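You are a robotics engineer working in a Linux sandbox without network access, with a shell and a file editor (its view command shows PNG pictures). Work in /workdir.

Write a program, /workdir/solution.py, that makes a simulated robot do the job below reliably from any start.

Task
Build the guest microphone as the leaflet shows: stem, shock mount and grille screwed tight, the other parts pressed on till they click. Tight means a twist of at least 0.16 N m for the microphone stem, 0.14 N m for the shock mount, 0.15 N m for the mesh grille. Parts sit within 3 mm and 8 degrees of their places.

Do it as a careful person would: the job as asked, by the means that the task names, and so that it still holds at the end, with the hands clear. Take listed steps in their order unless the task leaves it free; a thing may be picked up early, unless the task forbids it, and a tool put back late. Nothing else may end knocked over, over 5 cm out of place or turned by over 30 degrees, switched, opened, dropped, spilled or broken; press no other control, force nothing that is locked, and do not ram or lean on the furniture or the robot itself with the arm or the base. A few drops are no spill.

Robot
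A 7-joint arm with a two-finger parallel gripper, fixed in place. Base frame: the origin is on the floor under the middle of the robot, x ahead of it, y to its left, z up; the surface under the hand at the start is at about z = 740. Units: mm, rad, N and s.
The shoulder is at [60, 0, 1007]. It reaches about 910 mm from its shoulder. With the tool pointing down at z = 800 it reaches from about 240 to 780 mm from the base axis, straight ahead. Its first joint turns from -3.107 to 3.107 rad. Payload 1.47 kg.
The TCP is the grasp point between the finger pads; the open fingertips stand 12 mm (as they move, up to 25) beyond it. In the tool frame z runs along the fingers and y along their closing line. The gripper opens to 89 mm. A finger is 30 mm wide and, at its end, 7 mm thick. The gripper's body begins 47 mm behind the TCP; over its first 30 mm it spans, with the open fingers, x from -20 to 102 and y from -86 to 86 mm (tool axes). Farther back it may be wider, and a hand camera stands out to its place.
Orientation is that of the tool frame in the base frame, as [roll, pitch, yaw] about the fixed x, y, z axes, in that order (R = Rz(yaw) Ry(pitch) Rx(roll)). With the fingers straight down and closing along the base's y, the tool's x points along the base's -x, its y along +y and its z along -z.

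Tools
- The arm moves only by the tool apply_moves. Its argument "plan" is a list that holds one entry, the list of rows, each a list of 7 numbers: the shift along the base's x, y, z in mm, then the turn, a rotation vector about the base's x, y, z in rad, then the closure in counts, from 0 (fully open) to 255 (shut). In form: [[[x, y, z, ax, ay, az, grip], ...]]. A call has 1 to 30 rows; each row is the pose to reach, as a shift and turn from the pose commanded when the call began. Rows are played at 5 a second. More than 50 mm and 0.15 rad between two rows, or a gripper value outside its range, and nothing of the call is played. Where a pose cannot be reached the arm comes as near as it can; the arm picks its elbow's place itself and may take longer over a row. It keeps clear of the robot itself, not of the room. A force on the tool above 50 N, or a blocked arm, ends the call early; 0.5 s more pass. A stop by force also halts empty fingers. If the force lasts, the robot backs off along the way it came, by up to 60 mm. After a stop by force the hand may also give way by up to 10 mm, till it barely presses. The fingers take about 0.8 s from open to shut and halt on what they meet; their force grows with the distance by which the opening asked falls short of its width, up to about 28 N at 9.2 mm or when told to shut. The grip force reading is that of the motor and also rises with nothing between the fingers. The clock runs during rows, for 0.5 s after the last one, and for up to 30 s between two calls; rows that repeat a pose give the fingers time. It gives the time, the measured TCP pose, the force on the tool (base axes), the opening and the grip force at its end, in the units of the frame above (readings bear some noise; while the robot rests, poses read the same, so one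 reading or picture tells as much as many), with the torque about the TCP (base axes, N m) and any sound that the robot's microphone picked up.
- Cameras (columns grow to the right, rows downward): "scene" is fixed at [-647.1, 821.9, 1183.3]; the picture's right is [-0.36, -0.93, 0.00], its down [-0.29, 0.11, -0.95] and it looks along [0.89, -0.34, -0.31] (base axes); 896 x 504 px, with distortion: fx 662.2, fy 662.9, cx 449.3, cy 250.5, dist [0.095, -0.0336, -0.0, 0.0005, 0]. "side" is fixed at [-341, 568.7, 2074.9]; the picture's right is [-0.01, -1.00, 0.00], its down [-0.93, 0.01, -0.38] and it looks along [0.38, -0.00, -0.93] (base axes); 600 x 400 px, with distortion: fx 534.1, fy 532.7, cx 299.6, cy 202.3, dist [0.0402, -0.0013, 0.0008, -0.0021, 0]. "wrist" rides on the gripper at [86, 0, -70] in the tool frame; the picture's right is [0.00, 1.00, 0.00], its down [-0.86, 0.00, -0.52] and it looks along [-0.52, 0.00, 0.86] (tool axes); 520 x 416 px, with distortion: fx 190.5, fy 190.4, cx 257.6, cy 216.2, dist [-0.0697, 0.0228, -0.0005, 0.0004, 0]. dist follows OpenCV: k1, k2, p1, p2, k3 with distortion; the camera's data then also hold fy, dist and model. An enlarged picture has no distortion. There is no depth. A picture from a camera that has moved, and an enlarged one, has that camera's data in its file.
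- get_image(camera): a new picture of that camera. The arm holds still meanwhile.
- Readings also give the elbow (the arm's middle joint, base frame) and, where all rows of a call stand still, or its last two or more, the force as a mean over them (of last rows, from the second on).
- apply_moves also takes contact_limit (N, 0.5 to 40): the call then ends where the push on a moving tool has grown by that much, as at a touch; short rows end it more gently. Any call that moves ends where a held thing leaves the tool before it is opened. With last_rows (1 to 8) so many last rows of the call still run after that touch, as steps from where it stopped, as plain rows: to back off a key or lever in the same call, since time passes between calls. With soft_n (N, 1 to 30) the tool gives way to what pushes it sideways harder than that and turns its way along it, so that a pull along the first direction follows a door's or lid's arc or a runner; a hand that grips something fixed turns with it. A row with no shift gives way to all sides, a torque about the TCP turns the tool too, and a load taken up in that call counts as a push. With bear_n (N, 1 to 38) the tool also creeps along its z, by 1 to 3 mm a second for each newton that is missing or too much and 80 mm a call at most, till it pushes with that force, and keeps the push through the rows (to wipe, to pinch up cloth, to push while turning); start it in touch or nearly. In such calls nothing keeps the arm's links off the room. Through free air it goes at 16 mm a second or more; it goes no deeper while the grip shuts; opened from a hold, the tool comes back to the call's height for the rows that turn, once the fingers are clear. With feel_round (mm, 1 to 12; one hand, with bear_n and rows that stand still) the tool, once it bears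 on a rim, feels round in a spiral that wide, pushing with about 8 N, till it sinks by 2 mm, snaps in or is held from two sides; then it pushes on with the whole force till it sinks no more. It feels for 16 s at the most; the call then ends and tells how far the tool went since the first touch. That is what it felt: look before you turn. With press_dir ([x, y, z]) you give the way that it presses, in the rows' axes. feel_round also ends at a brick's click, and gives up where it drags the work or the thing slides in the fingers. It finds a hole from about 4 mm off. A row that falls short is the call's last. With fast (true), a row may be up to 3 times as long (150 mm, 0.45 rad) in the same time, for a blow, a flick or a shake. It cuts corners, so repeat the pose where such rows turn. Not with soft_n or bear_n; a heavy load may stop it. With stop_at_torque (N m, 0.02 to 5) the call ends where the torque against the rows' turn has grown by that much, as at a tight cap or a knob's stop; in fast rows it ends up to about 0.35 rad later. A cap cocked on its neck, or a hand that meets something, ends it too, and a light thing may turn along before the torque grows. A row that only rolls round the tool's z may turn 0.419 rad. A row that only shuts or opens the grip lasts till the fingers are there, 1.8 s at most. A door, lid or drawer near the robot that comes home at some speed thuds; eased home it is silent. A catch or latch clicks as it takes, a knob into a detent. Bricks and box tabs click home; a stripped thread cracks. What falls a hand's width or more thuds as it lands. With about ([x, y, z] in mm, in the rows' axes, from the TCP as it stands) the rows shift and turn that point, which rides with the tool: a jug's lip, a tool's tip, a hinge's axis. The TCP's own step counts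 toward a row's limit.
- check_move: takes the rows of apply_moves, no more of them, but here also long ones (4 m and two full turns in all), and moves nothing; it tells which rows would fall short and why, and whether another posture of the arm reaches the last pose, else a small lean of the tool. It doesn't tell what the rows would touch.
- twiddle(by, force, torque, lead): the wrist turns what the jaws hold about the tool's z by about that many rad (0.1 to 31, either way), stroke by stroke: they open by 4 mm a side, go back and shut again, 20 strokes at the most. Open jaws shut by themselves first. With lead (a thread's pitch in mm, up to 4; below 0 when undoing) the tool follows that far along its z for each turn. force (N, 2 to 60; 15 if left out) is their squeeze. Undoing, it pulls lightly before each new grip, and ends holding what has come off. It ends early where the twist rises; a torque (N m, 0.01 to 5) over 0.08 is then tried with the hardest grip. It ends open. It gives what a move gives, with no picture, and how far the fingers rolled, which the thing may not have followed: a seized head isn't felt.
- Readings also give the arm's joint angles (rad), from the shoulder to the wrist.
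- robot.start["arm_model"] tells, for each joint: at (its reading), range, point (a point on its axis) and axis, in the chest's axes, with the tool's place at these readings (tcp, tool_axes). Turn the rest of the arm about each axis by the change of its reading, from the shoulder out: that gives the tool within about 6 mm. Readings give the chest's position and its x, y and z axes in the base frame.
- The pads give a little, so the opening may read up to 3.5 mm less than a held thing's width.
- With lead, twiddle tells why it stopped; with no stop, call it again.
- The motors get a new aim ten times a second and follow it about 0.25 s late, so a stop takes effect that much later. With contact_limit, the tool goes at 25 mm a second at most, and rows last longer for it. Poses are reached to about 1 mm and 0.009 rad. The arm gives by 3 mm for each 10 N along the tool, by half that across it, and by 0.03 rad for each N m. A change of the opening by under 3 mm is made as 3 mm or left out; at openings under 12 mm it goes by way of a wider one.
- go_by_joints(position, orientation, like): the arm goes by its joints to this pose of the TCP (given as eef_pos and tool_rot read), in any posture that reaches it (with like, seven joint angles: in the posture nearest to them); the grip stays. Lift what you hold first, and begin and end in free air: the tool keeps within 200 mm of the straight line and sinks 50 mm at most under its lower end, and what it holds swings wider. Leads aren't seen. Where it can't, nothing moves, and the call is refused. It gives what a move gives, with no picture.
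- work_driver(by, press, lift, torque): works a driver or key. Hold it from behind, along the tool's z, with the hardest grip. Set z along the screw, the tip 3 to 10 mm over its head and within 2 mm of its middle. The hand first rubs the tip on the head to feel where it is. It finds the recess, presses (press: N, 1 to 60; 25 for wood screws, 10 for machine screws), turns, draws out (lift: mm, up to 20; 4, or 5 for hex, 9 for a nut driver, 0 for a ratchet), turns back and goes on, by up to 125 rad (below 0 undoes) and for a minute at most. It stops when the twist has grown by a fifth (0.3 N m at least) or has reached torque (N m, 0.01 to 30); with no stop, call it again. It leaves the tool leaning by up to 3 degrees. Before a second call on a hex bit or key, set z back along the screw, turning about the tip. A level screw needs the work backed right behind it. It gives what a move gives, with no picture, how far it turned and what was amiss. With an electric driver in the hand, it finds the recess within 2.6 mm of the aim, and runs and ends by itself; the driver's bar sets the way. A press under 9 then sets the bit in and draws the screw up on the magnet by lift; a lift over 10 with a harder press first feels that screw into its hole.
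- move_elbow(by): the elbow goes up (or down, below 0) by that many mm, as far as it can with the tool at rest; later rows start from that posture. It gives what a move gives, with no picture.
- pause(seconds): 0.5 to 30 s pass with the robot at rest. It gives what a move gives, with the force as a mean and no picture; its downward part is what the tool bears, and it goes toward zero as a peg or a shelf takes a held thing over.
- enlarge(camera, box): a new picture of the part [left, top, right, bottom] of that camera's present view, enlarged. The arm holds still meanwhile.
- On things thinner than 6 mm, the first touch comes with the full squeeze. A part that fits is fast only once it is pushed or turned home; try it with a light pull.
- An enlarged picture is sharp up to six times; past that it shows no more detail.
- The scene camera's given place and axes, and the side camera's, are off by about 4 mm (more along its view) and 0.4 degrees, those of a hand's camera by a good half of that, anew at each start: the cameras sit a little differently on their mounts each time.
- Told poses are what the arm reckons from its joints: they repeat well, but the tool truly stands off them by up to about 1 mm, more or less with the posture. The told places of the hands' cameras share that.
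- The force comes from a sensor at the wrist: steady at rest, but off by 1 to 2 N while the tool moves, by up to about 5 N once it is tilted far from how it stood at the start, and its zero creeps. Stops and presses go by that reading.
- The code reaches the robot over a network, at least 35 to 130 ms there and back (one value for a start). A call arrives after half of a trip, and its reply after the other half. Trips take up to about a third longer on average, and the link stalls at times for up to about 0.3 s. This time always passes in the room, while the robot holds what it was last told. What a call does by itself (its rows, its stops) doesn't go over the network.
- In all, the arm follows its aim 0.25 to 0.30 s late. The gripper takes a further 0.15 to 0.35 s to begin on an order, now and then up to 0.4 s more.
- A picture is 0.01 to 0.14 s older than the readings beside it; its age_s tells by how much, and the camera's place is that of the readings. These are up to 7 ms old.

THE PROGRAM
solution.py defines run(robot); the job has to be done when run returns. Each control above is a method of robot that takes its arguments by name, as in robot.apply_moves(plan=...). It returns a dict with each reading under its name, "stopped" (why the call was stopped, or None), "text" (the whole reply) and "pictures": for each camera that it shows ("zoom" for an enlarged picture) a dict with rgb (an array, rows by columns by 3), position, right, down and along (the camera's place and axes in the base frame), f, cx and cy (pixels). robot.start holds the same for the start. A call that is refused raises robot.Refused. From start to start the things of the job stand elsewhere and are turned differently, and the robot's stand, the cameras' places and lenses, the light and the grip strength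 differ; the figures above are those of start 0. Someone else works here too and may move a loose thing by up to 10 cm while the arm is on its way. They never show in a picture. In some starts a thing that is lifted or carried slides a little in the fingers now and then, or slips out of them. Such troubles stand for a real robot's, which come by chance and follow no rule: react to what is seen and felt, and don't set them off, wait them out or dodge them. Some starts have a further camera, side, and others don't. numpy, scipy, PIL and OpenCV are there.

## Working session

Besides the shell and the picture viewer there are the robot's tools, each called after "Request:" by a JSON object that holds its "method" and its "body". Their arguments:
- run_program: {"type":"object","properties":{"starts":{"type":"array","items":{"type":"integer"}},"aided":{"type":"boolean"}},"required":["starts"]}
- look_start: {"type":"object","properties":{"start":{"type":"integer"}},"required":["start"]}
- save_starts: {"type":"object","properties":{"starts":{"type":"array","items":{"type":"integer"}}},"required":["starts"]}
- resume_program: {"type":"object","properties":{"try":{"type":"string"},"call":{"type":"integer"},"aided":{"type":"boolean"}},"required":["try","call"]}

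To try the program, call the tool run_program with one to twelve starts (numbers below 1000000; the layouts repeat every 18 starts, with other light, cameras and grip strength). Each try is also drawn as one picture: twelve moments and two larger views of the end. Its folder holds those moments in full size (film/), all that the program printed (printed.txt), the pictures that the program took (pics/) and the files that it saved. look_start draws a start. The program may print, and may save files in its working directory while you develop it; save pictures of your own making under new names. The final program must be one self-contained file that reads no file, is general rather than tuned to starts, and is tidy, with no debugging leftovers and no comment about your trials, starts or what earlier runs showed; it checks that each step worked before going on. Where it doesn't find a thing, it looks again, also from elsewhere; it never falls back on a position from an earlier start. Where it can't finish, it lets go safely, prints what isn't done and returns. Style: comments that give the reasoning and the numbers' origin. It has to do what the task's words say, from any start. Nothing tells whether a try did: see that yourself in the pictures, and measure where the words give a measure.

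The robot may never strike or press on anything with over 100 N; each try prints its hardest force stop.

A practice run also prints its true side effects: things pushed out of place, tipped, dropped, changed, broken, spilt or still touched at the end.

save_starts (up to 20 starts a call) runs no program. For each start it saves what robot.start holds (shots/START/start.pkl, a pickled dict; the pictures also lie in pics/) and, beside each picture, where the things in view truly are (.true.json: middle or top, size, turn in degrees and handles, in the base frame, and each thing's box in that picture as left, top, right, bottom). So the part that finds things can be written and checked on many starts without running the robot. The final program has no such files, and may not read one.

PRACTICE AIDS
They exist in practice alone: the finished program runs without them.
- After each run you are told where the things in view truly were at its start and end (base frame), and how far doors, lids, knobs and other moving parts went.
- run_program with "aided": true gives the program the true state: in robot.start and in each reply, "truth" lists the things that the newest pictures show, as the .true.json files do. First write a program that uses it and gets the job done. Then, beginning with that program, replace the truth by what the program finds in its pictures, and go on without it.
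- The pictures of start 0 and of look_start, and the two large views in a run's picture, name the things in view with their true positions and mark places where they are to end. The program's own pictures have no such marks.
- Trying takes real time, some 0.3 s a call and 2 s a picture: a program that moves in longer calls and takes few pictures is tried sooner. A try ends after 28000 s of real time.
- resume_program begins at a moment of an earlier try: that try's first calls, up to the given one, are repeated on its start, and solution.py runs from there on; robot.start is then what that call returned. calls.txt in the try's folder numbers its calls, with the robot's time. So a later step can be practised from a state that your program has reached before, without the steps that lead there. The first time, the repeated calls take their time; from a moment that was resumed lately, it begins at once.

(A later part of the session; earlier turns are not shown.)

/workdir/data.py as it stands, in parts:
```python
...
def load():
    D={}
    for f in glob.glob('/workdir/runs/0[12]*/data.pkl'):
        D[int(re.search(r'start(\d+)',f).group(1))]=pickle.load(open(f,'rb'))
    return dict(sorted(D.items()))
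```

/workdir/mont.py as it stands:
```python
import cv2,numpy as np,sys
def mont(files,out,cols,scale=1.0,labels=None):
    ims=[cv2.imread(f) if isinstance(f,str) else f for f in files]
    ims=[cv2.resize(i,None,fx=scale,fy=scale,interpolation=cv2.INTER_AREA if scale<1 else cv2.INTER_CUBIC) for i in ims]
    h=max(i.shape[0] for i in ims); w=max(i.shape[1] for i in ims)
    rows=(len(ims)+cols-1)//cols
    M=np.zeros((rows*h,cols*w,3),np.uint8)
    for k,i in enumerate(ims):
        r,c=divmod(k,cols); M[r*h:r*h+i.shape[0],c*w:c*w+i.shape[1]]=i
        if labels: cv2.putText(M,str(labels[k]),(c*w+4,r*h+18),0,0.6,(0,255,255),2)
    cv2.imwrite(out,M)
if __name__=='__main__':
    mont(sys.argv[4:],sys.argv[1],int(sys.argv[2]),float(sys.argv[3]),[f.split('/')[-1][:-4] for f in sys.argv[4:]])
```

```bash
cd /workdir && cat src/d_vision.py; cat dev.py data.py t5.py collect.py
```

```text
# ----------------------------------------------------------------------------------------------
# Seeing
# ----------------------------------------------------------------------------------------------

# Colours as measured on the things: log of red over green, of blue over green and of brightness,
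# each less that of the board in the same light; then the spread of each.
PALETTE = np.array([
    [0.01, 0.00, -0.10, 0.045, 0.03, 0.35],  # BOARD
    [0.47, -0.08, 0.20, 0.035, 0.035, 0.30],  # WOOD
    [0.33, 0.10, 0.15, 0.08, 0.06, 0.35],  # STEEL
    [0.34, 0.14, -0.65, 0.09, 0.05, 0.22],  # BLACK
    [0.33, 0.12, -0.20, 0.06, 0.05, 0.18],  # GREY
    [0.37, 0.09, 0.55, 0.04, 0.05, 0.22],  # WHITE
    [0.06, 0.38, -0.10, 0.07, 0.07, 0.30],  # BLUE
    [0.38, -0.38, -0.10, 0.12, 0.14, 0.40],  # GOLD
    [0.76, -0.38, 0.00, 0.07, 0.12, 0.25],  # ORANGE
    [0.78, -0.25, -0.65, 0.08, 0.12, 0.20],  # CAVITY
], np.float32)


class View:
    """An enlarged (so undistorted) picture, and the camera's pose."""

    def __init__(self, picture, tint=None):
        # Logarithms make contrasts the same in light and shade; the 20 keeps black's grain down.
        self.logs = cv2.GaussianBlur(np.log(picture["rgb"].astype(np.float32) + 20), (0, 0), 0.9)
        self.focal, self.middle = picture["f"], np.array([picture["cx"], picture["cy"]])
        self.frame = pose(picture["position"])
        self.frame[:3, :3] = np.transpose([picture[axis] for axis in ("right", "down", "along")])
        self.tint = tint  # the board's colour in this camera

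    @cached_property
    def tones(self):
        red, green, blue = np.moveaxis(self.logs, 2, 0)
        return np.dstack([red - green, blue - green, (red + green + blue) / 3])

    @property
    def green(self):
        """The board whatever the colour cast: its red is about 0.33 and its blue 0.17 under."""
        return (self.tones[..., 0] < -0.18) & (self.tones[..., 1] < -0.04)

    @cached_property
    def likeness(self):
        """For each pixel and colour, how much more it is like that than like the ground."""
        fits = np.dstack([np.exp(-0.5 * (((self.tones - self.tint - row[:3]) / row[3:]) ** 2).sum(2))
                          for row in PALETTE])
        rivals = fits[..., [BOARD, WOOD]].sum(2, keepdims=True) * (np.arange(len(PALETTE)) > WOOD)
        return fits / (fits + rivals + 0.04)

    @property
    def eye(self):
        return place_of(self.frame)

    def local(self, points):
        return (points - self.eye) @ self.frame[:3, :3]

    def pixels(self, points):
        local = self.local(points)
        return self.middle + self.focal * local[..., :2] / np.maximum(local[..., 2:], 1)

    def sample(self, image, pixels):
        """An image's values at a 2-D array of pixels; NaN where they fall outside."""
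        return cv2.remap(image, pixels.astype(np.float32), None, cv2.INTER_LINEAR,
                         borderMode=cv2.BORDER_CONSTANT, borderValue=[np.nan] * 4)


def hidden(points, eye, things):
    """Which of the points lie behind these things, as seen from the eye."""
    strides = np.r_[1.5, 3, 5, np.arange(8, 40, 4), np.arange(40, 300, 7)]
    rays = points[:, None] + unit(eye - points)[:, None] * strides[:, None]
    covered = np.zeros(len(points), bool)
    for thing in things:
        covered |= thing.shape.distance(thing.pose, rays).min(1) < -0.5
    return covered


def visible_edges(thing, view, others):
    """Indices of the edge samples that should show in this view."""
    shape = thing.shape
    towards = unit(carry(np.linalg.inv(thing.pose), view.eye[None]) - shape.edges)
    faces = ((shape.before * towards).sum(1) > 0) * 1 + ((shape.after * towards).sum(1) > 0)
    chosen = np.flatnonzero((faces == 1) | (faces == 2) & shape.marked)
    # Edges that run towards the eye crowd together in the picture: thin them out to match.
    crosswise = np.cumsum(length(np.cross(shape.tangents, towards))[chosen])
    chosen = chosen[np.diff(np.floor(crosswise), prepend=0) > 0]
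    return chosen[~hidden(carry(thing.pose, shape.edges[chosen]), view.eye, [thing, *others])]


def edge_misses(view, points, tangents, reach):
    """Looks for the picture's edge within reach (mm) across each of these edge samples.

    Gives for those in the picture: the points, how far off the edge lies (mm), how clear it is
    (0 to 1), and the direction in which the point would have to go.
    """
    pixels = view.pixels(points)
    along = unit(view.pixels(points + 0.1 * tangents) - pixels)
    across = along[:, ::-1] * [1, -1]
    local = view.local(points)
    per_mm = view.focal / local[:, 2]
    offsets = np.linspace(-1, 1, 25) * np.maximum(reach * per_mm, 2.5)[:, None]
    line = pixels[:, None] + across[:, None] * offsets[..., None]
    slope = sum(side * view.sample(view.logs, line + (side * across + aside * along)[:, None])
                for side in (-1, 1) for aside in (-2, 0, 2)) / 3
    inside = np.isfinite(slope).all(axis=(1, 2))
    strength = np.nan_to_num(length(slope))
    # Steps of 0.15 (in logs, over 2 px) are well above the board's lines and the wood's grain.
    clear = strength[:, 1:-1] ** 2 / (strength[:, 1:-1] ** 2 + 0.15 ** 2)
    peaks = (strength[:, 1:-1] >= strength[:, :-2]) & (strength[:, 1:-1] > strength[:, 2:])
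    nearness = np.exp(-0.7 * np.linspace(-1, 1, 25)[1:-1] ** 2)
    rows, best = np.arange(len(points)), np.argmax(clear * peaks * nearness, axis=1)
    a, b, c = (strength[rows, best + k] for k in range(3))
    between = np.clip(0.5 * (c - a) / np.maximum(2 * b - a - c, 1e-6), -0.5, 0.5)
    miss = (offsets[rows, best + 1] + between * (offsets[:, 1] - offsets[:, 0])) / per_mm
    way = np.c_[across, -(across * local[:, :2]).sum(1) / local[:, 2]] @ view.frame[:3, :3].T
    return points[inside], miss[inside], (clear * peaks)[rows, best][inside], way[inside]


def fit_edges(thing, views, spread, others=(), reaches=(5, 4, 3, 2, 1.3, 1.3), camera_spread=0):
    """Moves the thing's pose till its edges lie on those of the pictures.

    The spread tells how far it may be off (shift in mm, turn in rad; 0 holds it). With a camera
    spread, the camera's seat on the hand is fitted too and the views are corrected. Gives the
    share of the edges that were found in place, and the correction of the camera.
    """
    spreads = np.r_[spread, np.broadcast_to(camera_spread, 6)]
    moved, correction, support = np.zeros(12), np.eye(4), 0.0
    for reach in reaches:
        rows, misses, clears = [], [], []
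        for view in views:
            chosen = visible_edges(thing, view, others)
            if not len(chosen):
                continue
            points, miss, clear, way = edge_misses(
                view, carry(thing.pose, thing.shape.edges[chosen]),
                thing.shape.tangents[chosen] @ thing.pose[:3, :3].T, reach)
            seen_way = way @ view.frame[:3, :3]
            rows.append(np.c_[way, np.cross(points - thing.centre, way),
                              -seen_way, -np.cross(view.local(points), seen_way)] * spreads)
            misses.append(miss)
            clears.append(clear)
        if sum(map(len, misses)) < 12:
            return 0.0, correction
        rows, misses, clears = map(np.concatenate, (rows, misses, clears))
        step = np.zeros(12)
        for _ in range(4):  # reweighted least squares, so that stray edges count for little
            weights = clears / (1 + ((misses - rows @ step) / (0.3 * reach)) ** 2)
            normal = rows.T @ (rows * weights[:, None]) + np.eye(12)
            step = np.linalg.solve(normal, rows.T @ (weights * misses) - moved)
        support = np.mean(clears * np.exp(-((misses - rows @ step) / 0.8) ** 2))
        moved, step, centre = moved + step, step * spreads, thing.centre
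        thing.pose = pose(centre + step[:3], step[3:6]) @ pose(-centre) @ thing.pose
        correction = correction @ pose(step[6:9], step[9:])
        for view in views:
            view.frame = view.frame @ pose(step[6:9], step[9:])
    return support, correction


def blanked(view, image, things):
    """A copy of an image of the view, with NaN where these things show."""
    mask = np.zeros(image.shape[:2], np.uint8)
    for thing in things:
        for corners in thing.shape.hulls:
            points = carry(thing.pose, corners)
            points = points[view.local(points)[:, 2] > 10]
            if len(points) > 2:
                cv2.fillConvexPoly(mask, cv2.convexHull(view.pixels(points).astype(np.int32)), 1)
    image = image.astype(np.float32)
    image[cv2.dilate(mask, np.ones((5, 5), np.uint8)) > 0] = np.nan
    return image


def from_above(views, images, height):
    """The images as maps of a level plane; NaN where one does not show it."""
    plane = np.dstack([MAP, np.full(MAP.shape[:2], height)])
    return np.array([view.sample(image, view.pixels(plane)) for view, image in zip(views, images)])


def known_mean(values, weights=1.0, axis=0, slack=1e-6):
    """A weighted mean that passes over NaN; slack pulls it to zero where little is known."""
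    weights = weights * np.isfinite(values)
    return (np.nan_to_num(values) * weights).sum(axis) / (weights.sum(axis) + slack)


def green_patch(views):
    """Pose and size of the rectangle round the largest green patch on the table, or None."""
    maps = from_above(views, [view.green.astype(np.float32) for view in views], BOARD_Z)
    mask = (np.nan_to_num(maps).max(0) > 0.5).astype(np.uint8)
    mask = cv2.morphologyEx(mask, cv2.MORPH_OPEN, np.ones((3, 3), np.uint8))
    count, labels, stats, _ = cv2.connectedComponentsWithStats(mask)
    if count < 2 or stats[1:, cv2.CC_STAT_AREA].max() * CELL ** 2 < 0.1 * BOARD_SIZE.prod():
        return None
    cells = MAP[labels == 1 + np.argmax(stats[1:, cv2.CC_STAT_AREA])]
    middle, size, degrees = cv2.minAreaRect(cells.astype(np.float32))
    frame = pose((*middle, TABLE_Z), UP * np.radians(degrees + 90 * (size[0] < size[1])))
    if frame[:2, 1] @ middle < 0:  # its y shall point away from the robot
        frame = frame @ turned(UP, np.pi)
    return frame, np.sort(size)[::-1]


def colour_scores(shape, poses, view, likeness):
    """How well each pose has the thing's colours inside its outline, and not just outside.

    Gives the scores (1 at best) and the share of the thing that the view shows.
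    """
    def look_up(points, colours):
        column, row = np.moveaxis(view.pixels(carry(poses, points)).round().astype(int), -1, 0)
        inside = (row >= 0) & (row < len(likeness)) & (column >= 0) & (column < likeness.shape[1])
        return np.where(inside, likeness[row * inside, column * inside, colours], np.nan)

    towards = unit(carry(np.linalg.inv(poses), view.eye[None])[:, 0] - shape.centre)
    facing = (towards @ shape.normals.T).clip(0)
    within = look_up(shape.spots, shape.colours)
    first = unit(np.cross(towards, (0.8, 0.6, 0.1)))
    outward = (np.cos(full_circle(20))[:, None] * first[:, None]
               + np.sin(full_circle(20))[:, None] * np.cross(towards, first)[:, None])
    halo = shape.extremes[np.argmax(outward @ shape.extremes.T, axis=2)]
    halo = halo + outward * (2.5 + shape.radius / 25)
    sides = np.roll(halo, -1, axis=1) - halo
    around = np.concatenate([look_up(halo + sides * t, -1) for t in (0.1, 0.3, 0.5, 0.7, 0.9)], 1)
    scores = (known_mean(within, facing, axis=1)
              - known_mean(around, np.tile(length(sides), 5), axis=1))
    return scores, known_mean(np.isfinite(within), facing, axis=1)


def blob_peaks(thing, views, images, allowed):
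    """The map's likeliest places for the thing: patches of its colours and about its size."""
    height = BOARD_Z + min(thing.shape.centre[2], 18)
    plan = known_mean(from_above(views, [image[..., -1].copy() for image in images], height))
    size = thing.blob / CELL
    blobs = cv2.GaussianBlur(plan, (0, 0), 0.6 * size) - cv2.GaussianBlur(plan, (0, 0), 1.5 * size)
    peaks = allowed & (blobs > 0.04) & (blobs == cv2.dilate(blobs, np.ones((7, 7), np.uint8)))
    return MAP[peaks][np.argsort(-blobs[peaks])[:5]]


def search(thing, views, room, allowed):
    """Looks for a thing on the allowed cells of the map.

    Patches of its colours give places; there each stance is scored by colour, the best are
    shaken into better poses, and their edges decide. Gives (colour score, edge support, pose).
    """
    shape, others = thing.shape, room.known(but=[thing])
    images = []
    for view in views:  # with a last layer for any of its colours
        any_colour = view.likeness[..., np.unique(shape.colours)].max(2)
        images.append(blanked(view, np.dstack([view.likeness, any_colour]), others))

    def score(poses):
        middles = carry(poses, shape.centre[None])[:, 0]
        results = [colour_scores(shape, poses, view, image) for view, image in zip(views, images)
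                   if thing.blob > 60 or np.isfinite(view.sample(view.logs, view.pixels(middles)[None])).any()]
        if not results:
            return np.zeros(len(poses))
        scores, shares = np.swapaxes(results, 0, 1)
        return known_mean(scores, shares ** 2, slack=0.1)

    random = np.random.default_rng(0)
    guesses = []
    for peak in blob_peaks(thing, views, images, allowed):
        places = np.r_[peak, 0] + grid(*[[-0.5, 0, 0.5]] * 2, [0]) * thing.blob
        places[:, 2] = room.ground(places)
        poses = pose(places)[:, None] @ thing.stances
        scores = score(poses.reshape(-1, 4, 4)).reshape(poses.shape[:2])
        guesses += [(scores[:, k].max(), poses[scores[:, k].argmax(), k])
                    for k in np.argsort(-scores.max(0))[:4]]
    results = []
    for _, guess in sorted(guesses, key=lambda entry: -entry[0])[:6]:
        trial = Thing(thing.name, shape, pose=guess)
        for width in (1, 0.7, 0.4, 0.2):
            steps = random.normal(size=(100, 6)) * thing.shake * width
            poses = pose(trial.centre + steps[:, :3], steps[:, 3:]) @ pose(-trial.centre)
            mean = steps[np.argsort(-score(poses @ trial.pose))[:12]].mean(0)
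            trial.pose = pose(trial.centre + mean[:3], mean[3:]) @ pose(-trial.centre) @ trial.pose
        support, _ = fit_edges(trial, views, thing.shake, others)
        results.append((score(trial.pose[None])[0], support, trial.pose))
    return sorted(results, key=lambda result: -result[0] - result[1])
import glob,time,pickle
exec(''.join(open(f).read() for f in sorted(glob.glob('/workdir/src/[a-z]_*.py'))))
from data import load
from mont import mont
np.set_printoptions(precision=2,suppress=True,linewidth=170)
def draw(view,rgb,things,others=(),scale=1):
    im=cv2.resize((255*(rgb[:,:,::-1]/255)**0.75).astype(np.uint8),None,fx=scale,fy=scale,interpolation=cv2.INTER_CUBIC)
    for t in things:
        if t.pose is None: continue
        c=visible_edges(t,view,others)
        for u in (view.pixels(carry(t.pose,t.shape.edges[c]))+0.5)*scale-0.5:
            if np.abs(u).max()<5000: cv2.circle(im,tuple((u*8).round().astype(int)),6,(0,0,255),-1,cv2.LINE_AA,3)
    return im
SH={'microphone stem':STEM_SHAPE,'shock mount':MOUNT_SHAPE,'microphone body':BODY_SHAPE,'microphone capsule':CAPSULE_SHAPE,'mesh grille':GRILLE_SHAPE,'foam cover':FOAM_SHAPE,'pop screen':SCREEN_SHAPE,'microphone foot':FOOT_SHAPE}
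import pickle,glob,re,numpy as np
def load():
    D={}
    for f in glob.glob('/workdir/runs/0[12]*/data.pkl'):
        D[int(re.search(r'start(\d+)',f).group(1))]=pickle.load(open(f,'rb'))
    return dict(sorted(D.items()))
from dev import *
import sys
D=load(); C=pickle.load(open('cal.pkl','rb')); PO=pickle.load(open('poses.pkl','rb'))
def mk():
    T={}
    T['microphone foot']=Thing('foot',FOOT_SHAPE,stances(FOOT_SHAPE,turned(UP,full_circle(24))),55,(10,10,0,0,0,.15))
    T['pop screen']=Thing('screen',SCREEN_SHAPE,stances(SCREEN_SHAPE,turned(UP,full_circle(24)[:12])),18,(5,5,0,0,0,.2))
    for k,b in (('foam cover',29),('microphone body',28),('shock mount',29),('microphone capsule',12),('mesh grille',21),('microphone stem',18)):
        T[k]=Thing(k,SH[k],round_stances(SH[k]),b)
    return T
for n in list(D)[int(sys.argv[1])::2]:
    d=D[n]; tr=d['shots'][-1]['truth']; t0=time.time()
    V=[View(s['pic']) for s in d['shots'] if s['tag']=='wide']
    tint=np.median(np.concatenate([v.tones[v.green] for v in V]),0)
    for v in V: v.tint=tint
    T=mk(); room=Room(list(T.values()))
    room.board.pose,size=green_patch(V); b=tr['green work board']
    out=f"{n} board {place_of(room.board.pose)[:2]-b['centre'][:2]} {np.degrees(heading_of(room.board.pose))-b['yaw']:.1f} {size}"
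    allowed=room.beyond_board(np.dstack([MAP,MAP[...,0]*0]))<130
    for k,th in T.items():
        R=search(th,V,room,allowed); t=tr[k]
        if not R: out+=f'\n   {k} NONE'; continue
        th.pose=R[0][2]; e=th.centre-t['centre']
        ang=np.degrees(np.arccos(np.clip(axis_of(th.pose)@axis_of(PO[n,k]),-1,1))) if (n,k) in PO and 'pop' not in k else (np.degrees(heading_of(th.pose))-t['yaw']+90)%(180 if 'pop' in k else 360)-90
        alt=[r for r in R if length(place_of(r[2])-place_of(th.pose))>12]
        bad=length(e)>9 or abs(ang)>12
        out+=f"\n   {'BAD' if bad else 'ok '} {k[-7:]} c={R[0][0]:.2f} e={R[0][1]:.2f} d={length(e):.1f} a={ang:.0f} alt={(round(float(alt[0][0]),2),round(float(alt[0][1]),2)) if alt else ''}"
    print(out,round(time.time()-t0,1),flush=True)
import sys,pickle,os
src=''.join(open('/workdir/src/'+f).read() for f in ('a_geometry.py','b_things.py','c_arm.py'))
exec(src)
CAM=pose([86,0,-70.]); a_=np.radians(31.05)
CAM[:3,:3]=np.c_[[0,1.,0],[-np.cos(a_),0,-np.sin(a_)],[-np.sin(a_),0,np.cos(a_)]]
def run(robot):
    arm=Arm(robot,Room()); truth={}; out=[]
    def note(r):
        for t in r.get('truth') or []: truth[t['name']]=t
    note(robot.start); w=robot.start['pictures']['wrist']
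    def shot(tag,box):
        r=robot.enlarge(camera='wrist',box=[float(b) for b in box]); note(r)
        out.append(dict(tag=tag,pic=r['pictures']['zoom'],tool=arm.tool,q=arm.joints,truth=dict(truth)))
    def zoom(tag,P,half):
        x,y,z=carry(np.linalg.inv(arm.tool@CAM),np.array(P,float)[None])[0]
        s=1+w['dist'][0]*(x*x+y*y)/z/z+w['dist'][1]*((x*x+y*y)/z/z)**2
        u,v=w['cx']+w['f']*x/z*s,w['cy']+w['f']*y/z*s; h=max(35,w['f']*half/z)
        shot(tag,[max(0,u-h*1.25),max(0,v-h),min(520,u+h*1.25),min(416,v+h)])
    def station(eye,heads,z=SAFE_Z+15):
        T=pose(turn=np.outer(heads,UP))@HAND_DOWN
        T[:,:3,3]=np.r_[eye[:2],z]-T[:,:3,0]*86
        r=length(T[:,:2,3]); T[:,:2,3]*=(np.clip(r,330,680)/r)[:,None]
        q,ok=arm.kinematics.solve(T)
        if not ok.any(): return False
        c=np.abs(q-arm.joints).max(1)+1e3*~ok
        arm.travel(T[np.argmin(c)])
        e=step_between(arm.tool,T[np.argmin(c)])
        return True
    b=truth['green work board']; yaw=np.radians(b['yaw']); B=pose(b['centre'],UP*yaw)
    for x in (-300,-130,40,210):
        station(carry(B,np.array([[x,-30,0.]]))[0],np.array([yaw]))
        shot('wide',[w['cx']-153,0,w['cx']+153,245])
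    for n in ('foam cover','mesh grille','microphone body','microphone capsule','microphone stem','shock mount','pop screen','microphone foot'):
        P=np.array(truth[n]['centre']); k=4 if n=='microphone foot' else 3
        for az in full_circle(k)+yaw+0.5:
            d=np.array([np.cos(az),np.sin(az),0])
            heads=az+np.pi+(np.array([0,0.5,-0.5]) if k==4 else np.linspace(-1.7,1.7,9))
            if station(P+d*120,heads,SAFE_Z+15):
                zoom(n,P,{'pop screen':130,'microphone foot':105}.get(n,70))
                if k==4: zoom('socket',P+[0,0,10]-10*B[:3,0],55)
    pickle.dump(dict(start=robot.start,shots=out),open('data.pkl','wb'))
```

View /workdir/start0/pics/000_scene.png

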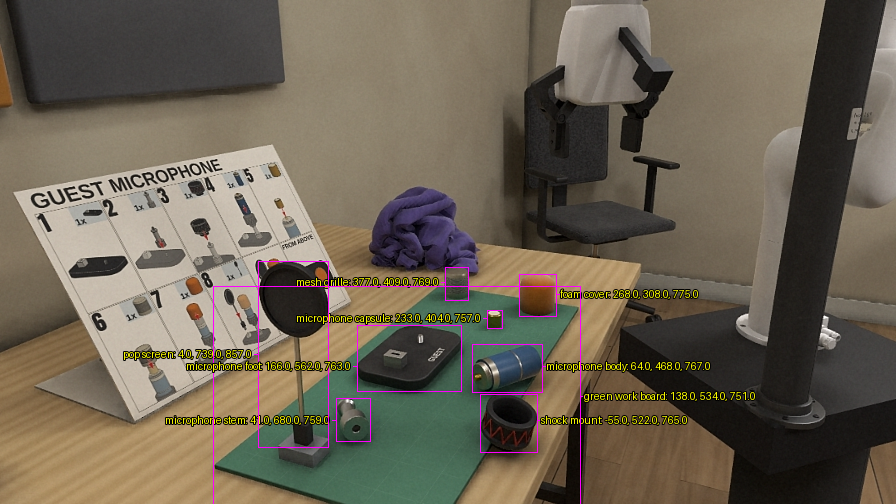

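```bash
cd /workdir && cat survey.py mont.py && python survey.py | head -150; ls runs | head -60
```

```text
import json,pickle,numpy as np,cv2,glob,os
for s in range(18):
    st=pickle.load(open(f'shots/{s}/start.pkl','rb'))
    print('==',s,st['eef_pos'],st['tool_rot'],list(st['pictures']),st['chest position'],st['joint angles'], st['pictures']['scene']['position'],st['pictures']['scene']['rgb'].shape,st['pictures']['wrist']['rgb'].shape, st['pictures']['wrist']['f'])
    th={}
    for f in glob.glob(f'shots/{s}/pics/*.true.json'):
        for t in json.load(open(f))['things']: th[t['name']]=t
    b=th['green work board']; a=np.radians(b['yaw']); R=np.array([[np.cos(a),np.sin(a)],[-np.sin(a),np.cos(a)]])
    for n,t in sorted(th.items()):
        l=R@(np.array(t['centre'][:2])-b['centre'][:2])
        print('  ',n.ljust(20),t['centre'],t['size'],t['yaw'],t['tilt'],'local',l.round(),'r',round(np.hypot(*t['centre'][:2])))
import cv2,numpy as np,sys
def mont(files,out,cols,scale=1.0,labels=None):
    ims=[cv2.imread(f) if isinstance(f,str) else f for f in files]
    ims=[cv2.resize(i,None,fx=scale,fy=scale,interpolation=cv2.INTER_AREA if scale<1 else cv2.INTER_CUBIC) for i in ims]
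    h=max(i.shape[0] for i in ims); w=max(i.shape[1] for i in ims)
    rows=(len(ims)+cols-1)//cols
    M=np.zeros((rows*h,cols*w,3),np.uint8)
    for k,i in enumerate(ims):
        r,c=divmod(k,cols); M[r*h:r*h+i.shape[0],c*w:c*w+i.shape[1]]=i
        if labels: cv2.putText(M,str(labels[k]),(c*w+4,r*h+18),0,0.6,(0,255,255),2)
    cv2.imwrite(out,M)
if __name__=='__main__':
    mont(sys.argv[4:],sys.argv[1],int(sys.argv[2]),float(sys.argv[3]),[f.split('/')[-1][:-4] for f in sys.argv[4:]])
== 0 [30.7, 372.5, 1061.3] [-3.142, 0.0, -3.141] ['scene', 'wrist', 'side'] [0.0, 0.2, 1006.9] [1.628, -0.358, 0.017, 2.128, 0.007, 1.372, -1.497] [-647.1  821.9 1183.3] (504, 896, 3) (416, 520, 3) 190.5
   foam cover           [268.0, 308.0, 775.0] [58.0, 58.0, 58.0] 138.0 0 local [252. -68.] r 408
   green work board     [138.0, 534.0, 751.0] [580.0, 260.0, 22.0] -45.0 0 local [0. 0.] r 552
   mesh grille          [377.0, 409.0, 769.0] [43.0, 43.0, 46.0] -71.0 0 local [257.  81.] r 556
   microphone body      [64.0, 468.0, 767.0] [42.0, 42.0, 95.0] 21.0 90 local [ -6. -99.] r 472
   microphone capsule   [233.0, 404.0, 757.0] [23.0, 23.0, 22.0] -137.0 0 local [159. -25.] r 466
   microphone foot      [166.0, 562.0, 763.0] [160.0, 104.0, 34.0] -45.0 0 local [ 0. 40.] r 586
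   microphone stem      [41.0, 680.0, 759.0] [30.0, 30.0, 70.0] -1.0 96 local [-172.   35.] r 681
   pop screen           [4.0, 739.0, 857.0] [13.0, 80.0, 222.0] -45.0 0 local [-240.   50.] r 739
   shock mount          [-55.0, 522.0, 765.0] [58.0, 58.0, 44.0] -155.0 13 local [-128. -145.] r 525
== 1 [155.0, 414.4, 1109.1] [3.141, 0.0, -3.141] ['scene', 'wrist', 'side'] [0.1, -0.2, 1007.0] [1.339, -0.171, 0.005, 1.819, 0.002, 1.496, -1.798] [-362.9  992.3 1253.6] (504, 896, 3) (416, 520, 3) 190.5
   foam cover           [469.0, 476.0, 773.0] [58.0, 58.0, 58.0] 163.0 9 local [175. 143.] r 668
   green work board     [244.0, 499.0, 751.0] [580.0, 260.0, 22.0] -45.0 0 local [0. 0.] r 555
   mesh grille          [487.0, 320.0, 768.0] [43.0, 43.0, 46.0] -61.0 15 local [298.  45.] r 583
   microphone body      [225.0, 340.0, 767.0] [42.0, 42.0, 95.0] -137.0 90 local [  99. -126.] r 408
   microphone capsule   [293.0, 631.0, 757.0] [23.0, 23.0, 22.0] -70.0 0 local [-59. 128.] r 696
   microphone foot      [272.0, 527.0, 763.0] [160.0, 104.0, 34.0] -45.0 0 local [ 0. 40.] r 593
   microphone stem      [95.0, 605.0, 759.0] [30.0, 30.0, 70.0] -97.0 96 local [-180.  -30.] r 612
   pop screen           [110.0, 704.0, 857.0] [13.0, 80.0, 222.0] -45.0 0 local [-240.   50.] r 713
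   shock mount          [216.0, 805.0, 762.0] [58.0, 58.0, 44.0] -169.0 0 local [-236.  197.] r 833
== 2 [204.0, 386.4, 1102.9] [3.141, 0.0, 3.141] ['scene', 'wrist', 'side'] [0.1, -0.0, 1007.1] [1.204, -0.216, 0.009, 1.88, 0.002, 1.478, -1.929] [ 665.1 -162.6 1213. ] (504, 896, 3) (416, 520, 3) 190.5
   foam cover           [310.0, 257.0, 775.0] [58.0, 58.0, 58.0] -60.0 0 local [ 267. -124.] r 403
   green work board     [209.0, 534.0, 751.0] [580.0, 260.0, 22.0] -45.0 0 local [0. 0.] r 573
   mesh grille          [473.0, 350.0, 763.0] [43.0, 43.0, 46.0] 81.0 0 local [317.  57.] r 588
   microphone body      [166.0, 445.0, 767.0] [42.0, 42.0, 95.0] 3.0 90 local [ 33. -93.] r 475
   microphone capsule   [281.0, 634.0, 757.0] [23.0, 23.0, 22.0] 155.0 0 local [-20. 122.] r 693
   microphone foot      [237.0, 562.0, 763.0] [160.0, 104.0, 34.0] -45.0 0 local [ 0. 40.] r 610
   microphone stem      [90.0, 581.0, 759.0] [30.0, 30.0, 70.0] -156.0 96 local [-117.  -51.] r 588
   pop screen           [74.0, 739.0, 857.0] [13.0, 80.0, 222.0] -45.0 0 local [-240.   49.] r 743
   shock mount          [138.0, 675.0, 768.0] [58.0, 58.0, 44.0] -45.0 0 local [-150.   49.] r 689
== 3 [445.9, 177.9, 1075.4] [-3.14, -0.002, -3.14] ['scene', 'wrist', 'side'] [0.1, -0.1, 1007.2] [1.484, -0.319, -0.895, 1.918, -0.25, 1.433, -2.494] [-230.8 1062.8 1287.9] (504, 896, 3) (416, 520, 3) 190.5
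   foam cover           [374.0, -149.0, 775.0] [58.0, 58.0, 58.0] 165.0 0 local [279. -51.] r 403
   green work board     [425.0, 130.0, 751.0] [580.0, 260.0, 22.0] -90.0 0 local [0. 0.] r 444
   guest microphone leaflet [748.0, 149.0, 873.0] [420.0, 193.0, 265.0] -85.0 0 local [-19. 323.] r 763
   mesh grille          [539.0, -133.0, 769.0] [43.0, 43.0, 46.0] -156.0 0 local [263. 114.] r 555
   microphone body      [305.0, -65.0, 767.0] [42.0, 42.0, 95.0] 132.0 90 local [ 195. -120.] r 312
   microphone capsule   [406.0, 21.0, 757.0] [23.0, 23.0, 22.0] -45.0 0 local [109. -19.] r 407
   microphone foot      [465.0, 130.0, 763.0] [160.0, 104.0, 34.0] -90.0 0 local [ 0. 40.] r 483
   microphone stem      [396.0, 270.0, 759.0] [30.0, 30.0, 70.0] 80.0 96 local [-140.  -29.] r 479
   pop screen           [475.0, 370.0, 857.0] [13.0, 80.0, 222.0] -90.0 0 local [-240.   50.] r 602
   shock mount          [576.0, 239.0, 762.0] [58.0, 58.0, 44.0] 143.0 0 local [-109.  151.] r 624
== 4 [414.3, 336.9, 1066.0] [-3.141, 0.0, -3.141] ['scene', 'wrist', 'side'] [0.1, -0.0, 1006.9] [0.73, 0.033, 0.031, 1.719, -0.002, 1.389, -2.381] [-231.9  753.8 1171.9] (504, 896, 3) (416, 520, 3) 190.5
   foam cover           [291.0, -9.0, 773.0] [58.0, 58.0, 58.0] -53.0 8 local [ 289. -134.] r 291
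   green work board     [425.0, 280.0, 751.0] [580.0, 260.0, 22.0] -90.0 0 local [0. 0.] r 509
   guest microphone leaflet [760.0, 305.0, 873.0] [420.0, 193.0, 265.0] -77.0 0 local [-25. 335.] r 819
   mesh grille          [331.0, 70.0, 769.0] [43.0, 43.0, 46.0] 84.0 0 local [210. -94.] r 338
   microphone body      [526.0, 117.0, 767.0] [42.0, 42.0, 95.0] 13.0 90 local [163. 101.] r 539
   microphone capsule   [564.0, 336.0, 754.0] [23.0, 23.0, 22.0] 123.0 20 local [-56. 139.] r 656
   microphone foot      [465.0, 280.0, 763.0] [160.0, 104.0, 34.0] -90.0 0 local [ 0. 40.] r 543
   microphone stem      [394.0, 494.0, 759.0] [30.0, 30.0, 70.0] 27.0 96 local [-214.  -31.] r 632
   pop screen           [475.0, 520.0, 857.0] [13.0, 80.0, 222.0] -90.0 0 local [-240.   50.] r 704
   shock mount          [320.0, 505.0, 768.0] [58.0, 58.0, 44.0] -105.0 0 local [-225. -105.] r 598
== 5 [85.1, 352.7, 1083.4] [3.14, -0.003, 3.138] ['scene', 'wrist', 'side'] [-0.2, 0.1, 1007.2] [1.485, -0.422, 0.009, 2.117, 0.007, 1.445, -1.644] [ 480.3 -316.6 1120.7] (504, 896, 3) (416, 520, 3) 190.5
   foam cover           [346.0, 192.0, 773.0] [58.0, 58.0, 58.0] 68.0 9 local [ 239. -144.] r 396
   green work board     [279.0, 463.0, 751.0] [580.0, 260.0, 22.0] -45.0 0 local [0. 0.] r 541
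   mesh grille          [528.0, 429.0, 763.0] [43.0, 43.0, 46.0] -42.0 0 local [200. 152.] r 680
   microphone body      [414.0, 340.0, 767.0] [42.0, 42.0, 95.0] 112.0 90 local [182.   8.] r 536
   microphone capsule   [308.0, 359.0, 757.0] [23.0, 23.0, 22.0] 145.0 0 local [ 94. -53.] r 473
   microphone foot      [308.0, 491.0, 763.0] [160.0, 104.0, 34.0] -45.0 0 local [ 1. 40.] r 580
   microphone stem      [186.0, 542.0, 759.0] [30.0, 30.0, 70.0] 117.0 96 local [-122.  -10.] r 573
   pop screen           [145.0, 668.0, 857.0] [13.0, 80.0, 222.0] -45.0 0 local [-240.   50.] r 684
   shock mount          [262.0, 687.0, 762.0] [58.0, 58.0, 44.0] -179.0 0 local [-170.  146.] r 735
== 6 [16.7, 370.4, 1090.3] [3.142, 0.0, 3.141] ['scene', 'wrist', 'side'] [-0.0, 0.0, 1007.1] [1.684, -0.354, 0.002, 2.042, 0.0, 1.454, -1.456] [-622.5  696.6 1082.5] (504, 896, 3) (416, 520, 3) 190.5
   foam cover           [329.0, 250.0, 775.0] [58.0, 58.0, 58.0] 24.0 0 local [286. -66.] r 413
   green work board     [173.0, 499.0, 751.0] [580.0, 260.0, 22.0] -45.0 0 local [0. 0.] r 528
   mesh grille          [432.0, 387.0, 769.0] [43.0, 43.0, 46.0] -43.0 0 local [262. 104.] r 580
   microphone body      [79.0, 493.0, 767.0] [42.0, 42.0, 95.0] 46.0 90 local [-62. -71.] r 499
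   microphone capsule   [173.0, 413.0, 757.0] [23.0, 23.0, 22.0] 169.0 0 local [ 61. -61.] r 448
   microphone foot      [202.0, 527.0, 763.0] [160.0, 104.0, 34.0] -45.0 0 local [ 1. 40.] r 564
   microphone stem      [29.0, 629.0, 759.0] [30.0, 30.0, 70.0] 0.0 96 local [-194.  -10.] r 630
   pop screen           [39.0, 704.0, 857.0] [13.0, 80.0, 222.0] -45.0 0 local [-240.   50.] r 705
   shock mount          [-70.0, 603.0, 768.0] [58.0, 58.0, 44.0] 49.0 0 local [-245.  -98.] r 607
== 7 [187.9, 492.4, 1087.8] [3.141, 0.0, -3.142] ['scene', 'wrist', 'side'] [-0.0, -0.1, 1006.9] [1.312, 0.11, 0.003, 1.564, 0.0, 1.468, -1.826] [-553.5  875.9 1111.8] (504, 896, 3) (416, 520, 3) 190.5
   foam cover           [303.0, 350.0, 775.0] [58.0, 58.0, 58.0] -60.0 0 local [197. -64.] r 463
   green work board     [209.0, 534.0, 751.0] [580.0, 260.0, 22.0] -45.0 0 local [0. 0.] r 573
   guest microphone leaflet [416.0, 772.0, 873.0] [420.0, 193.0, 265.0] -51.0 0 local [-22. 315.] r 877
   mesh grille          [446.0, 374.0, 769.0] [43.0, 43.0, 46.0] 105.0 0 local [281.  54.] r 582
   microphone body      [126.0, 432.0, 767.0] [42.0, 42.0, 95.0] -24.0 90 local [  13. -131.] r 450
   microphone capsule   [322.0, 463.0, 757.0] [23.0, 23.0, 22.0] 2.0 0 local [130.  30.] r 564
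   microphone foot      [237.0, 562.0, 763.0] [160.0, 104.0, 34.0] -45.0 0 local [ 0. 40.] r 610
   microphone stem      [54.0, 640.0, 759.0] [30.0, 30.0, 70.0] -18.0 96 local [-185.  -35.] r 642
   pop screen           [74.0, 739.0, 857.0] [13.0, 80.0, 222.0] -45.0 0 local [-240.   49.] r 743
   shock mount          [138.0, 675.0, 768.0] [58.0, 58.0, 44.0] -45.0 0 local [-150.   49.] r 689
== 8 [3.4, 476.9, 1095.7] [3.141, 0.0, -3.141] ['scene', 'wrist', 'side'] [-0.1, 0.0, 1006.9] [1.672, 0.012, 0.017, 1.658, 0.0, 1.471, -1.452] [-631.2  435.7 1110.2] (504, 896, 3) (416, 520, 3) 190.5
   foam cover           [334.0, 217.0, 775.0] [58.0, 58.0, 58.0] 41.0 0 local [262. -86.] r 398
   green work board     [209.0, 463.0, 751.0] [580.0, 260.0, 22.0] -45.0 0 local [0. 0.] r 508
   mesh grille          [425.0, 409.0, 769.0] [43.0, 43.0, 46.0] -110.0 0 local [191. 115.] r 590
   microphone body      [231.0, 288.0, 767.0] [42.0, 42.0, 95.0] 93.0 90 local [ 139. -108.] r 369
   microphone capsule   [194.0, 329.0, 757.0] [23.0, 23.0, 22.0] -86.0 0 local [  84. -105.] r 382
   microphone foot      [237.0, 491.0, 763.0] [160.0, 104.0, 34.0] -45.0 0 local [ 0. 40.] r 545
   microphone stem      [115.0, 496.0, 759.0] [30.0, 30.0, 70.0] -102.0 96 local [-90. -43.] r 509
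   pop screen           [74.0, 668.0, 857.0] [13.0, 80.0, 222.0] -45.0 0 local [-240.   49.] r 672
   shock mount          [185.0, 664.0, 768.0] [58.0, 58.0, 44.0] 77.0 0 local [-159.  125.] r 689
== 9 [350.3, 302.4, 1118.7] [3.141, 0.0, 3.141] ['scene', 'wrist', 'side'] [0.2, 0.1, 1007.1] [0.812, -0.187, -0.005, 1.806, -0.002, 1.522, -2.335] [ 486.9 -615.2 1302.4] (504, 896, 3) (416, 520, 3) 190.5
   foam cover           [350.0, 223.0, 775.0] [58.0, 58.0, 58.0] 102.0 0 local [ 270. -120.] r 415
   green work board     [244.0, 499.0, 751.0] [580.0, 260.0, 22.0] -45.0 0 local [0. 0.] r 555
   mesh grille          [494.0, 392.0, 769.0] [43.0, 43.0, 46.0] 177.0 0 local [252. 101.] r 631
   microphone body      [324.0, 396.0, 767.0] [42.0, 42.0, 95.0] 15.0 90 local [129. -16.] r 512
   microphone capsule   [232.0, 294.0, 751.0] [23.0, 23.0, 22.0] -44.0 90 local [ 136. -153.] r 375
   microphone foot      [272.0, 527.0, 763.0] [160.0, 104.0, 34.0] -45.0 0 local [ 0. 40.] r 593
   microphone stem      [163.0, 629.0, 759.0] [30.0, 30.0, 70.0] 32.0 96 local [-149.   35.] r 650
   pop screen           [110.0, 704.0, 857.0] [13.0, 80.0, 222.0] -45.0 0 local [-240.   50.] r 713
   shock mount          [229.0, 709.0, 766.0] [58.0, 58.0, 44.0] 174.0 22 local [-159.  138.] r 745
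== 10 [134.0, 385.7, 1112.9] [-3.141, 0.002, 3.14] ['scene', 'wrist', 'side'] [-0.0, 0.2, 1007.0] [1.372, -0.278, 0.009, 1.909, 0.002, 1.508, -1.761] [ 500.5 -330.1 1122.8] (504, 896, 3) (416, 520, 3) 190.5
   foam cover           [277.0, 229.0, 775.0] [58.0, 58.0, 58.0] -56.0 0 local [ 214. -117.] r 359
   green work board     [209.0, 463.0, 751.0] [580.0, 260.0, 22.0] -45.0 0 local [0. 0.] r 508
   mesh grille          [461.0, 264.0, 763.0] [43.0, 43.0, 46.0] -180.0 0 local [319.  37.] r 531
   microphone body      [392.0, 436.0, 767.0] [42.0, 42.0, 95.0] -5.0 90 local [148. 110.] r 586
   microphone capsule   [123.0, 417.0, 757.0] [23.0, 23.0, 22.0] 109.0 0 local [-28. -93.] r 435
   microphone foot      [237.0, 491.0, 763.0] [160.0, 104.0, 34.0] -45.0 0 local [ 0. 40.] r 545
   microphone stem      [97.0, 563.0, 759.0] [30.0, 30.0, 70.0] 114.0 96 local [-150.   -8.] r 571
   pop screen           [74.0, 668.0, 857.0] [13.0, 80.0, 222.0] -45.0 0 local [-240.   49.] r 672
   shock mount          [-9.0, 609.0, 768.0] [58.0, 58.0, 44.0] -39.0 0 local [-257.  -51.] r 609
== 11 [399.4, 354.9, 1061.5] [3.14, 0.0, 3.142] ['scene', 'wrist', 'side'] [-0.1, -0.1, 1006.9] [0.782, 0.038, 0.026, 1.726, 0.0, 1.377, -2.334] [  21.7  752.7 1131.1] (504, 896, 3) (416, 520, 3) 190.5
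   foam cover           [400.0, -174.0, 775.0] [58.0, 58.0, 58.0] 100.0 0 local [254. -25.] r 436
   green work board     [425.0, 80.0, 751.0] [580.0, 260.0, 22.0] -90.0 0 local [0. 0.] r 432
   mesh grille          [528.0, -114.0, 769.0] [43.0, 43.0, 46.0] -18.0 0 local [194. 103.] r 540
   microphone body      [438.0, -56.0, 767.0] [42.0, 42.0, 95.0] -46.0 90 local [136.  13.] r 442
   microphone capsule   [302.0, 102.0, 757.0] [23.0, 23.0, 22.0] 140.0 0 local [ -22. -123.] r 319
   microphone foot      [465.0, 80.0, 763.0] [160.0, 104.0, 34.0] -90.0 0 local [ 0. 40.] r 472
   microphone stem      [366.0, 98.0, 759.0] [30.0, 30.0, 70.0] 115.0 96 local [-18. -59.] r 379
   pop screen           [475.0, 320.0, 857.0] [13.0, 80.0, 222.0] -90.0 0 local [-240.   50.] r 573
   shock mount          [325.0, 308.0, 768.0] [58.0, 58.0, 44.0] 18.0 0 local [-228. -100.] r 448
== 12 [238.8, 464.7, 1048.5] [-3.141, 0.0, 3.141] ['scene', 'wrist', 'side'] [0.2, -0.0, 1007.2] [1.196, 0.063, 0.009, 1.731, 0.0, 1.346, -1.937] [ 696.2 -554.7 1267.2] (504, 896, 3) (416, 520, 3) 190.5
   foam cover           [354.0, 281.0, 775.0] [58.0, 58.0, 58.0] -67.0 0 local [232. -76.] r 452
   green work board     [244.0, 499.0, 751.0] [580.0, 260.0, 22.0] -45.0 0 local [0. 0.] r 555
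   guest microphone leaflet [521.0, 726.0, 873.0] [420.0, 193.0, 265.0] -47.0 0 local [ 35. 356.] r 894
   mesh grille          [450.0, 334.0, 769.0] [43.0, 43.0, 46.0] 7.0 0 local [262.  29.] r 560
   microphone body      [309.0, 368.0, 767.0] [42.0, 42.0, 95.0] 144.0 90 local [139. -47.] r 481
   microphone capsule   [173.0, 440.0, 757.0] [23.0, 23.0, 22.0] -60.0 0 local [ -8. -92.] r 473
   microphone foot      [272.0, 527.0, 763.0] [160.0, 104.0, 34.0] -45.0 0 local [ 0. 40.] r 593
   microphone stem      [89.0, 588.0, 759.0] [30.0, 30.0, 70.0] 74.0 96 local [-173.  -47.] r 595
   pop screen           [110.0, 704.0, 857.0] [13.0, 80.0, 222.0] -45.0 0 local [-240.   50.] r 713
   shock mount          [192.0, 658.0, 768.0] [58.0, 58.0, 44.0] 91.0 0 local [-149.   76.] r 685
== 13 [118.2, 341.8, 1047.0] [3.14, 0.003, -3.138] ['scene', 'wrist', 'side'] [-0.1, 0.2, 1007.2] [1.401, -0.452, 0.003, 2.246, -0.002, 1.346, -1.742] [-661.6  735.3 1233.7] (504, 896, 3) (416, 520, 3) 190.5
   foam cover           [441.0, 424.0, 774.0] [58.0, 58.0, 58.0] -128.0 12 local [243. 136.] r 612
   green work board     [173.0, 499.0, 751.0] [580.0, 260.0, 22.0] -45.0 0 local [0. 0.] r 528
   mesh grille          [233.0, 235.0, 767.0] [43.0, 43.0, 46.0] 120.0 11 local [ 229. -144.] r 331
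   microphone body      [305.0, 390.0, 767.0] [42.0, 42.0, 95.0] -25.0 90 local [170.  16.] r 495
   microphone capsule   [303.0, 465.0, 757.0] [23.0, 23.0, 22.0] -47.0 0 local [116.  68.] r 555
   microphone foot      [202.0, 527.0, 763.0] [160.0, 104.0, 34.0] -45.0 0 local [ 1. 40.] r 564
   microphone stem      [78.0, 511.0, 759.0] [30.0, 30.0, 70.0] 78.0 96 local [-76. -59.] r 517
   pop screen           [39.0, 704.0, 857.0] [13.0, 80.0, 222.0] -45.0 0 local [-240.   50.] r 705
   shock mount          [125.0, 675.0, 768.0] [58.0, 58.0, 44.0] -60.0 0 local [-158.   91.] r 686
== 14 [332.5, 402.4, 1141.9] [-3.14, 0.0, 3.141] ['scene', 'wrist', 'side'] [0.0, -0.1, 1006.9] [0.937, 0.066, 0.04, 1.459, -0.003, 1.618, -2.164] [  30.4 -537.8 1217.2] (504, 896, 3) (416, 520, 3) 190.5
   foam cover           [332.0, -50.0, 775.0] [58.0, 58.0, 58.0] 32.0 0 local [280. -43.] r 336
   green work board     [375.0, 230.0, 751.0] [580.0, 260.0, 22.0] -90.0 0 local [0. 0.] r 440
   mesh grille          [470.0, -30.0, 769.0] [43.0, 43.0, 46.0] -16.0 0 local [260.  95.] r 471
   microphone body      [244.0, 167.0, 767.0] [42.0, 42.0, 95.0] 175.0 82 local [  63. -131.] r 296
   microphone capsule   [297.0, 190.0, 757.0] [23.0, 23.0, 22.0] 68.0 0 local [ 40. -78.] r 353
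002_start0
003_start11
004_start11
005_start11
006_start11
007_start11
008_start11
009_start11
010_start11
011_start11
012_start11
013_start11
014_start11
015_start11
016_start11
017_start11
018_start0
018_start3
019_start19
019_start20
019_start22
019_start23
019_start24
019_start25
019_start26
019_start27
019_start28
019_start29
019_start30
019_start31
020_start32
020_start33
020_start34
020_start35Exception ignored on flushing sys.stdout:
BrokenPipeError: [Errno 32] Broken pipe
```

```bash
cd /workdir && python - <<'E'
from dev import *
D=load()
d=D[19]
ims=[s['pic']['rgb'][:,:,::-1] for s in d['shots'] if s['tag']=='wide']
ims+= [d['start']['pictures']['wrist']['rgb'][:,:,::-1]]
ims+= [[s['pic']['rgb'][:,:,::-1] for s in d['shots'] if s['tag']=='shock mount'][0]]
mont(ims,'v/m1.png',3,0.8)
print(d['start'].keys()); print({k:(v if k!='rgb' else v.shape) for k,v in d['start']['pictures']['wrist'].items()})
print({k:(v if k!='rgb' else v.shape) for k,v in d['shots'][0]['pic'].items()})
print({k:(v if k!='rgb' else v.shape) for k,v in d['start']['pictures']['scene'].items()})
for n,d in D.items(): print(n,list(d['start']['pictures']),d['start']['pictures']['wrist']['rgb'].shape,d['start']['pictures']['wrist']['f'],d['start']['pictures']['wrist']['cx'],d['start']['pictures']['wrist']['cy'])
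E
```

```text
Traceback (most recent call last):
  File "<stdin>", line 6, in <module>
IndexError: list index out of range
```

View /workdir/v/m1.png

```text
The path /workdir/v/m1.png does not exist. Please provide a valid path.
```

```bash
cd /workdir && python - <<'E'
from dev import *
D=load()
d=D[20]
ims=[s['pic']['rgb'][:,:,::-1] for s in d['shots'] if s['tag']=='wide']
ims+= [d['start']['pictures']['wrist']['rgb'][:,:,::-1]]
ims+= [[s['pic']['rgb'][:,:,::-1] for s in d['shots'] if s['tag']=='shock mount'][0]]
mont(ims,'v/m1.png',3,0.8)
print(d['start'].keys()); print({k:(v if k!='rgb' else v.shape) for k,v in d['start']['pictures']['wrist'].items()})
print({k:(v if k!='rgb' else v.shape) for k,v in d['shots'][0]['pic'].items()})
print({k:(v if k!='rgb' else v.shape) for k,v in d['start']['pictures']['scene'].items()})
for n,d in D.items(): print(n,list(d['start']['pictures']),d['start']['pictures']['wrist']['rgb'].shape,d['start']['pictures']['wrist']['f'],d['start']['pictures']['wrist']['cx'],d['start']['pictures']['wrist']['cy'])
E
```

```text
dict_keys(['stopped', 'text', 'time_s', 'eef_pos', 'tool_rot', 'force', 'moment', 'gripper_width', 'gripper_force', 'joint angles', 'elbow', 'chest position', 'chest axes', 'truth', 'pictures', 'arm_model'])
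{'position': array([ 284.1,  386.3, 1185.2]), 'right': array([ 0.,  1., -0.]), 'down': array([0.86, 0.  , 0.52]), 'along': array([ 0.52, -0.  , -0.86]), 'f': 190.5, 'cx': 257.6, 'cy': 216.2, 'fy': 190.4, 'dist': array([-0.07,  0.02, -0.  ,  0.  ,  0.  ]), 'model': 'radial', 'age_s': 0.076, 'rgb': (416, 520, 3)}
{'position': array([ 284.2,  386.3, 1185.1]), 'right': array([ 0.,  1., -0.]), 'down': array([0.86, 0.  , 0.52]), 'along': array([ 0.52, -0.  , -0.86]), 'f': 308.0, 'cx': 260.2, 'cy': 368.6, 'age_s': 0.066, 'rgb': (417, 520, 3)}
{'position': array([-503.6,  710.1, 1261.8]), 'right': array([-0.32, -0.95,  0.  ]), 'down': array([-0.4 ,  0.13, -0.91]), 'along': array([ 0.86, -0.29, -0.42]), 'f': 662.2, 'cx': 449.3, 'cy': 250.5, 'fy': 662.9, 'dist': array([ 0.1 , -0.03, -0.  ,  0.  ,  0.  ]), 'model': 'radial', 'age_s': 0.086, 'rgb': (504, 896, 3)}
0 ['scene', 'wrist', 'side'] (416, 520, 3) 190.5 257.6 216.2
3 ['scene', 'wrist', 'side'] (416, 520, 3) 190.5 257.6 216.2
19 ['scene', 'wrist', 'side'] (416, 520, 3) 190.5 257.6 216.2
20 ['scene', 'wrist', 'side'] (416, 520, 3) 190.5 257.6 216.2
22 ['scene', 'wrist', 'side'] (416, 520, 3) 190.5 257.6 216.2
23 ['scene', 'wrist', 'side'] (416, 520, 3) 190.5 257.6 216.2
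24 ['scene', 'wrist', 'side'] (416, 520, 3) 190.5 257.6 216.2
25 ['scene', 'wrist', 'side'] (416, 520, 3) 190.5 257.6 216.2
26 ['scene', 'wrist', 'side'] (416, 520, 3) 190.5 257.6 216.2
27 ['scene', 'wrist', 'side'] (416, 520, 3) 190.5 257.6 216.2
28 ['scene', 'wrist', 'side'] (416, 520, 3) 190.5 257.6 216.2
29 ['scene', 'wrist', 'side'] (416, 520, 3) 190.5 257.6 216.2
30 ['scene', 'wrist', 'side'] (416, 520, 3) 190.5 257.6 216.2
31 ['scene', 'wrist', 'side'] (416, 520, 3) 190.5 257.6 216.2
32 ['scene', 'wrist', 'side'] (416, 520, 3) 190.5 257.6 216.2
33 ['scene', 'wrist', 'side'] (416, 520, 3) 190.5 257.6 216.2
35 ['scene', 'wrist', 'side'] (416, 520, 3) 190.5 257.6 216.2
```

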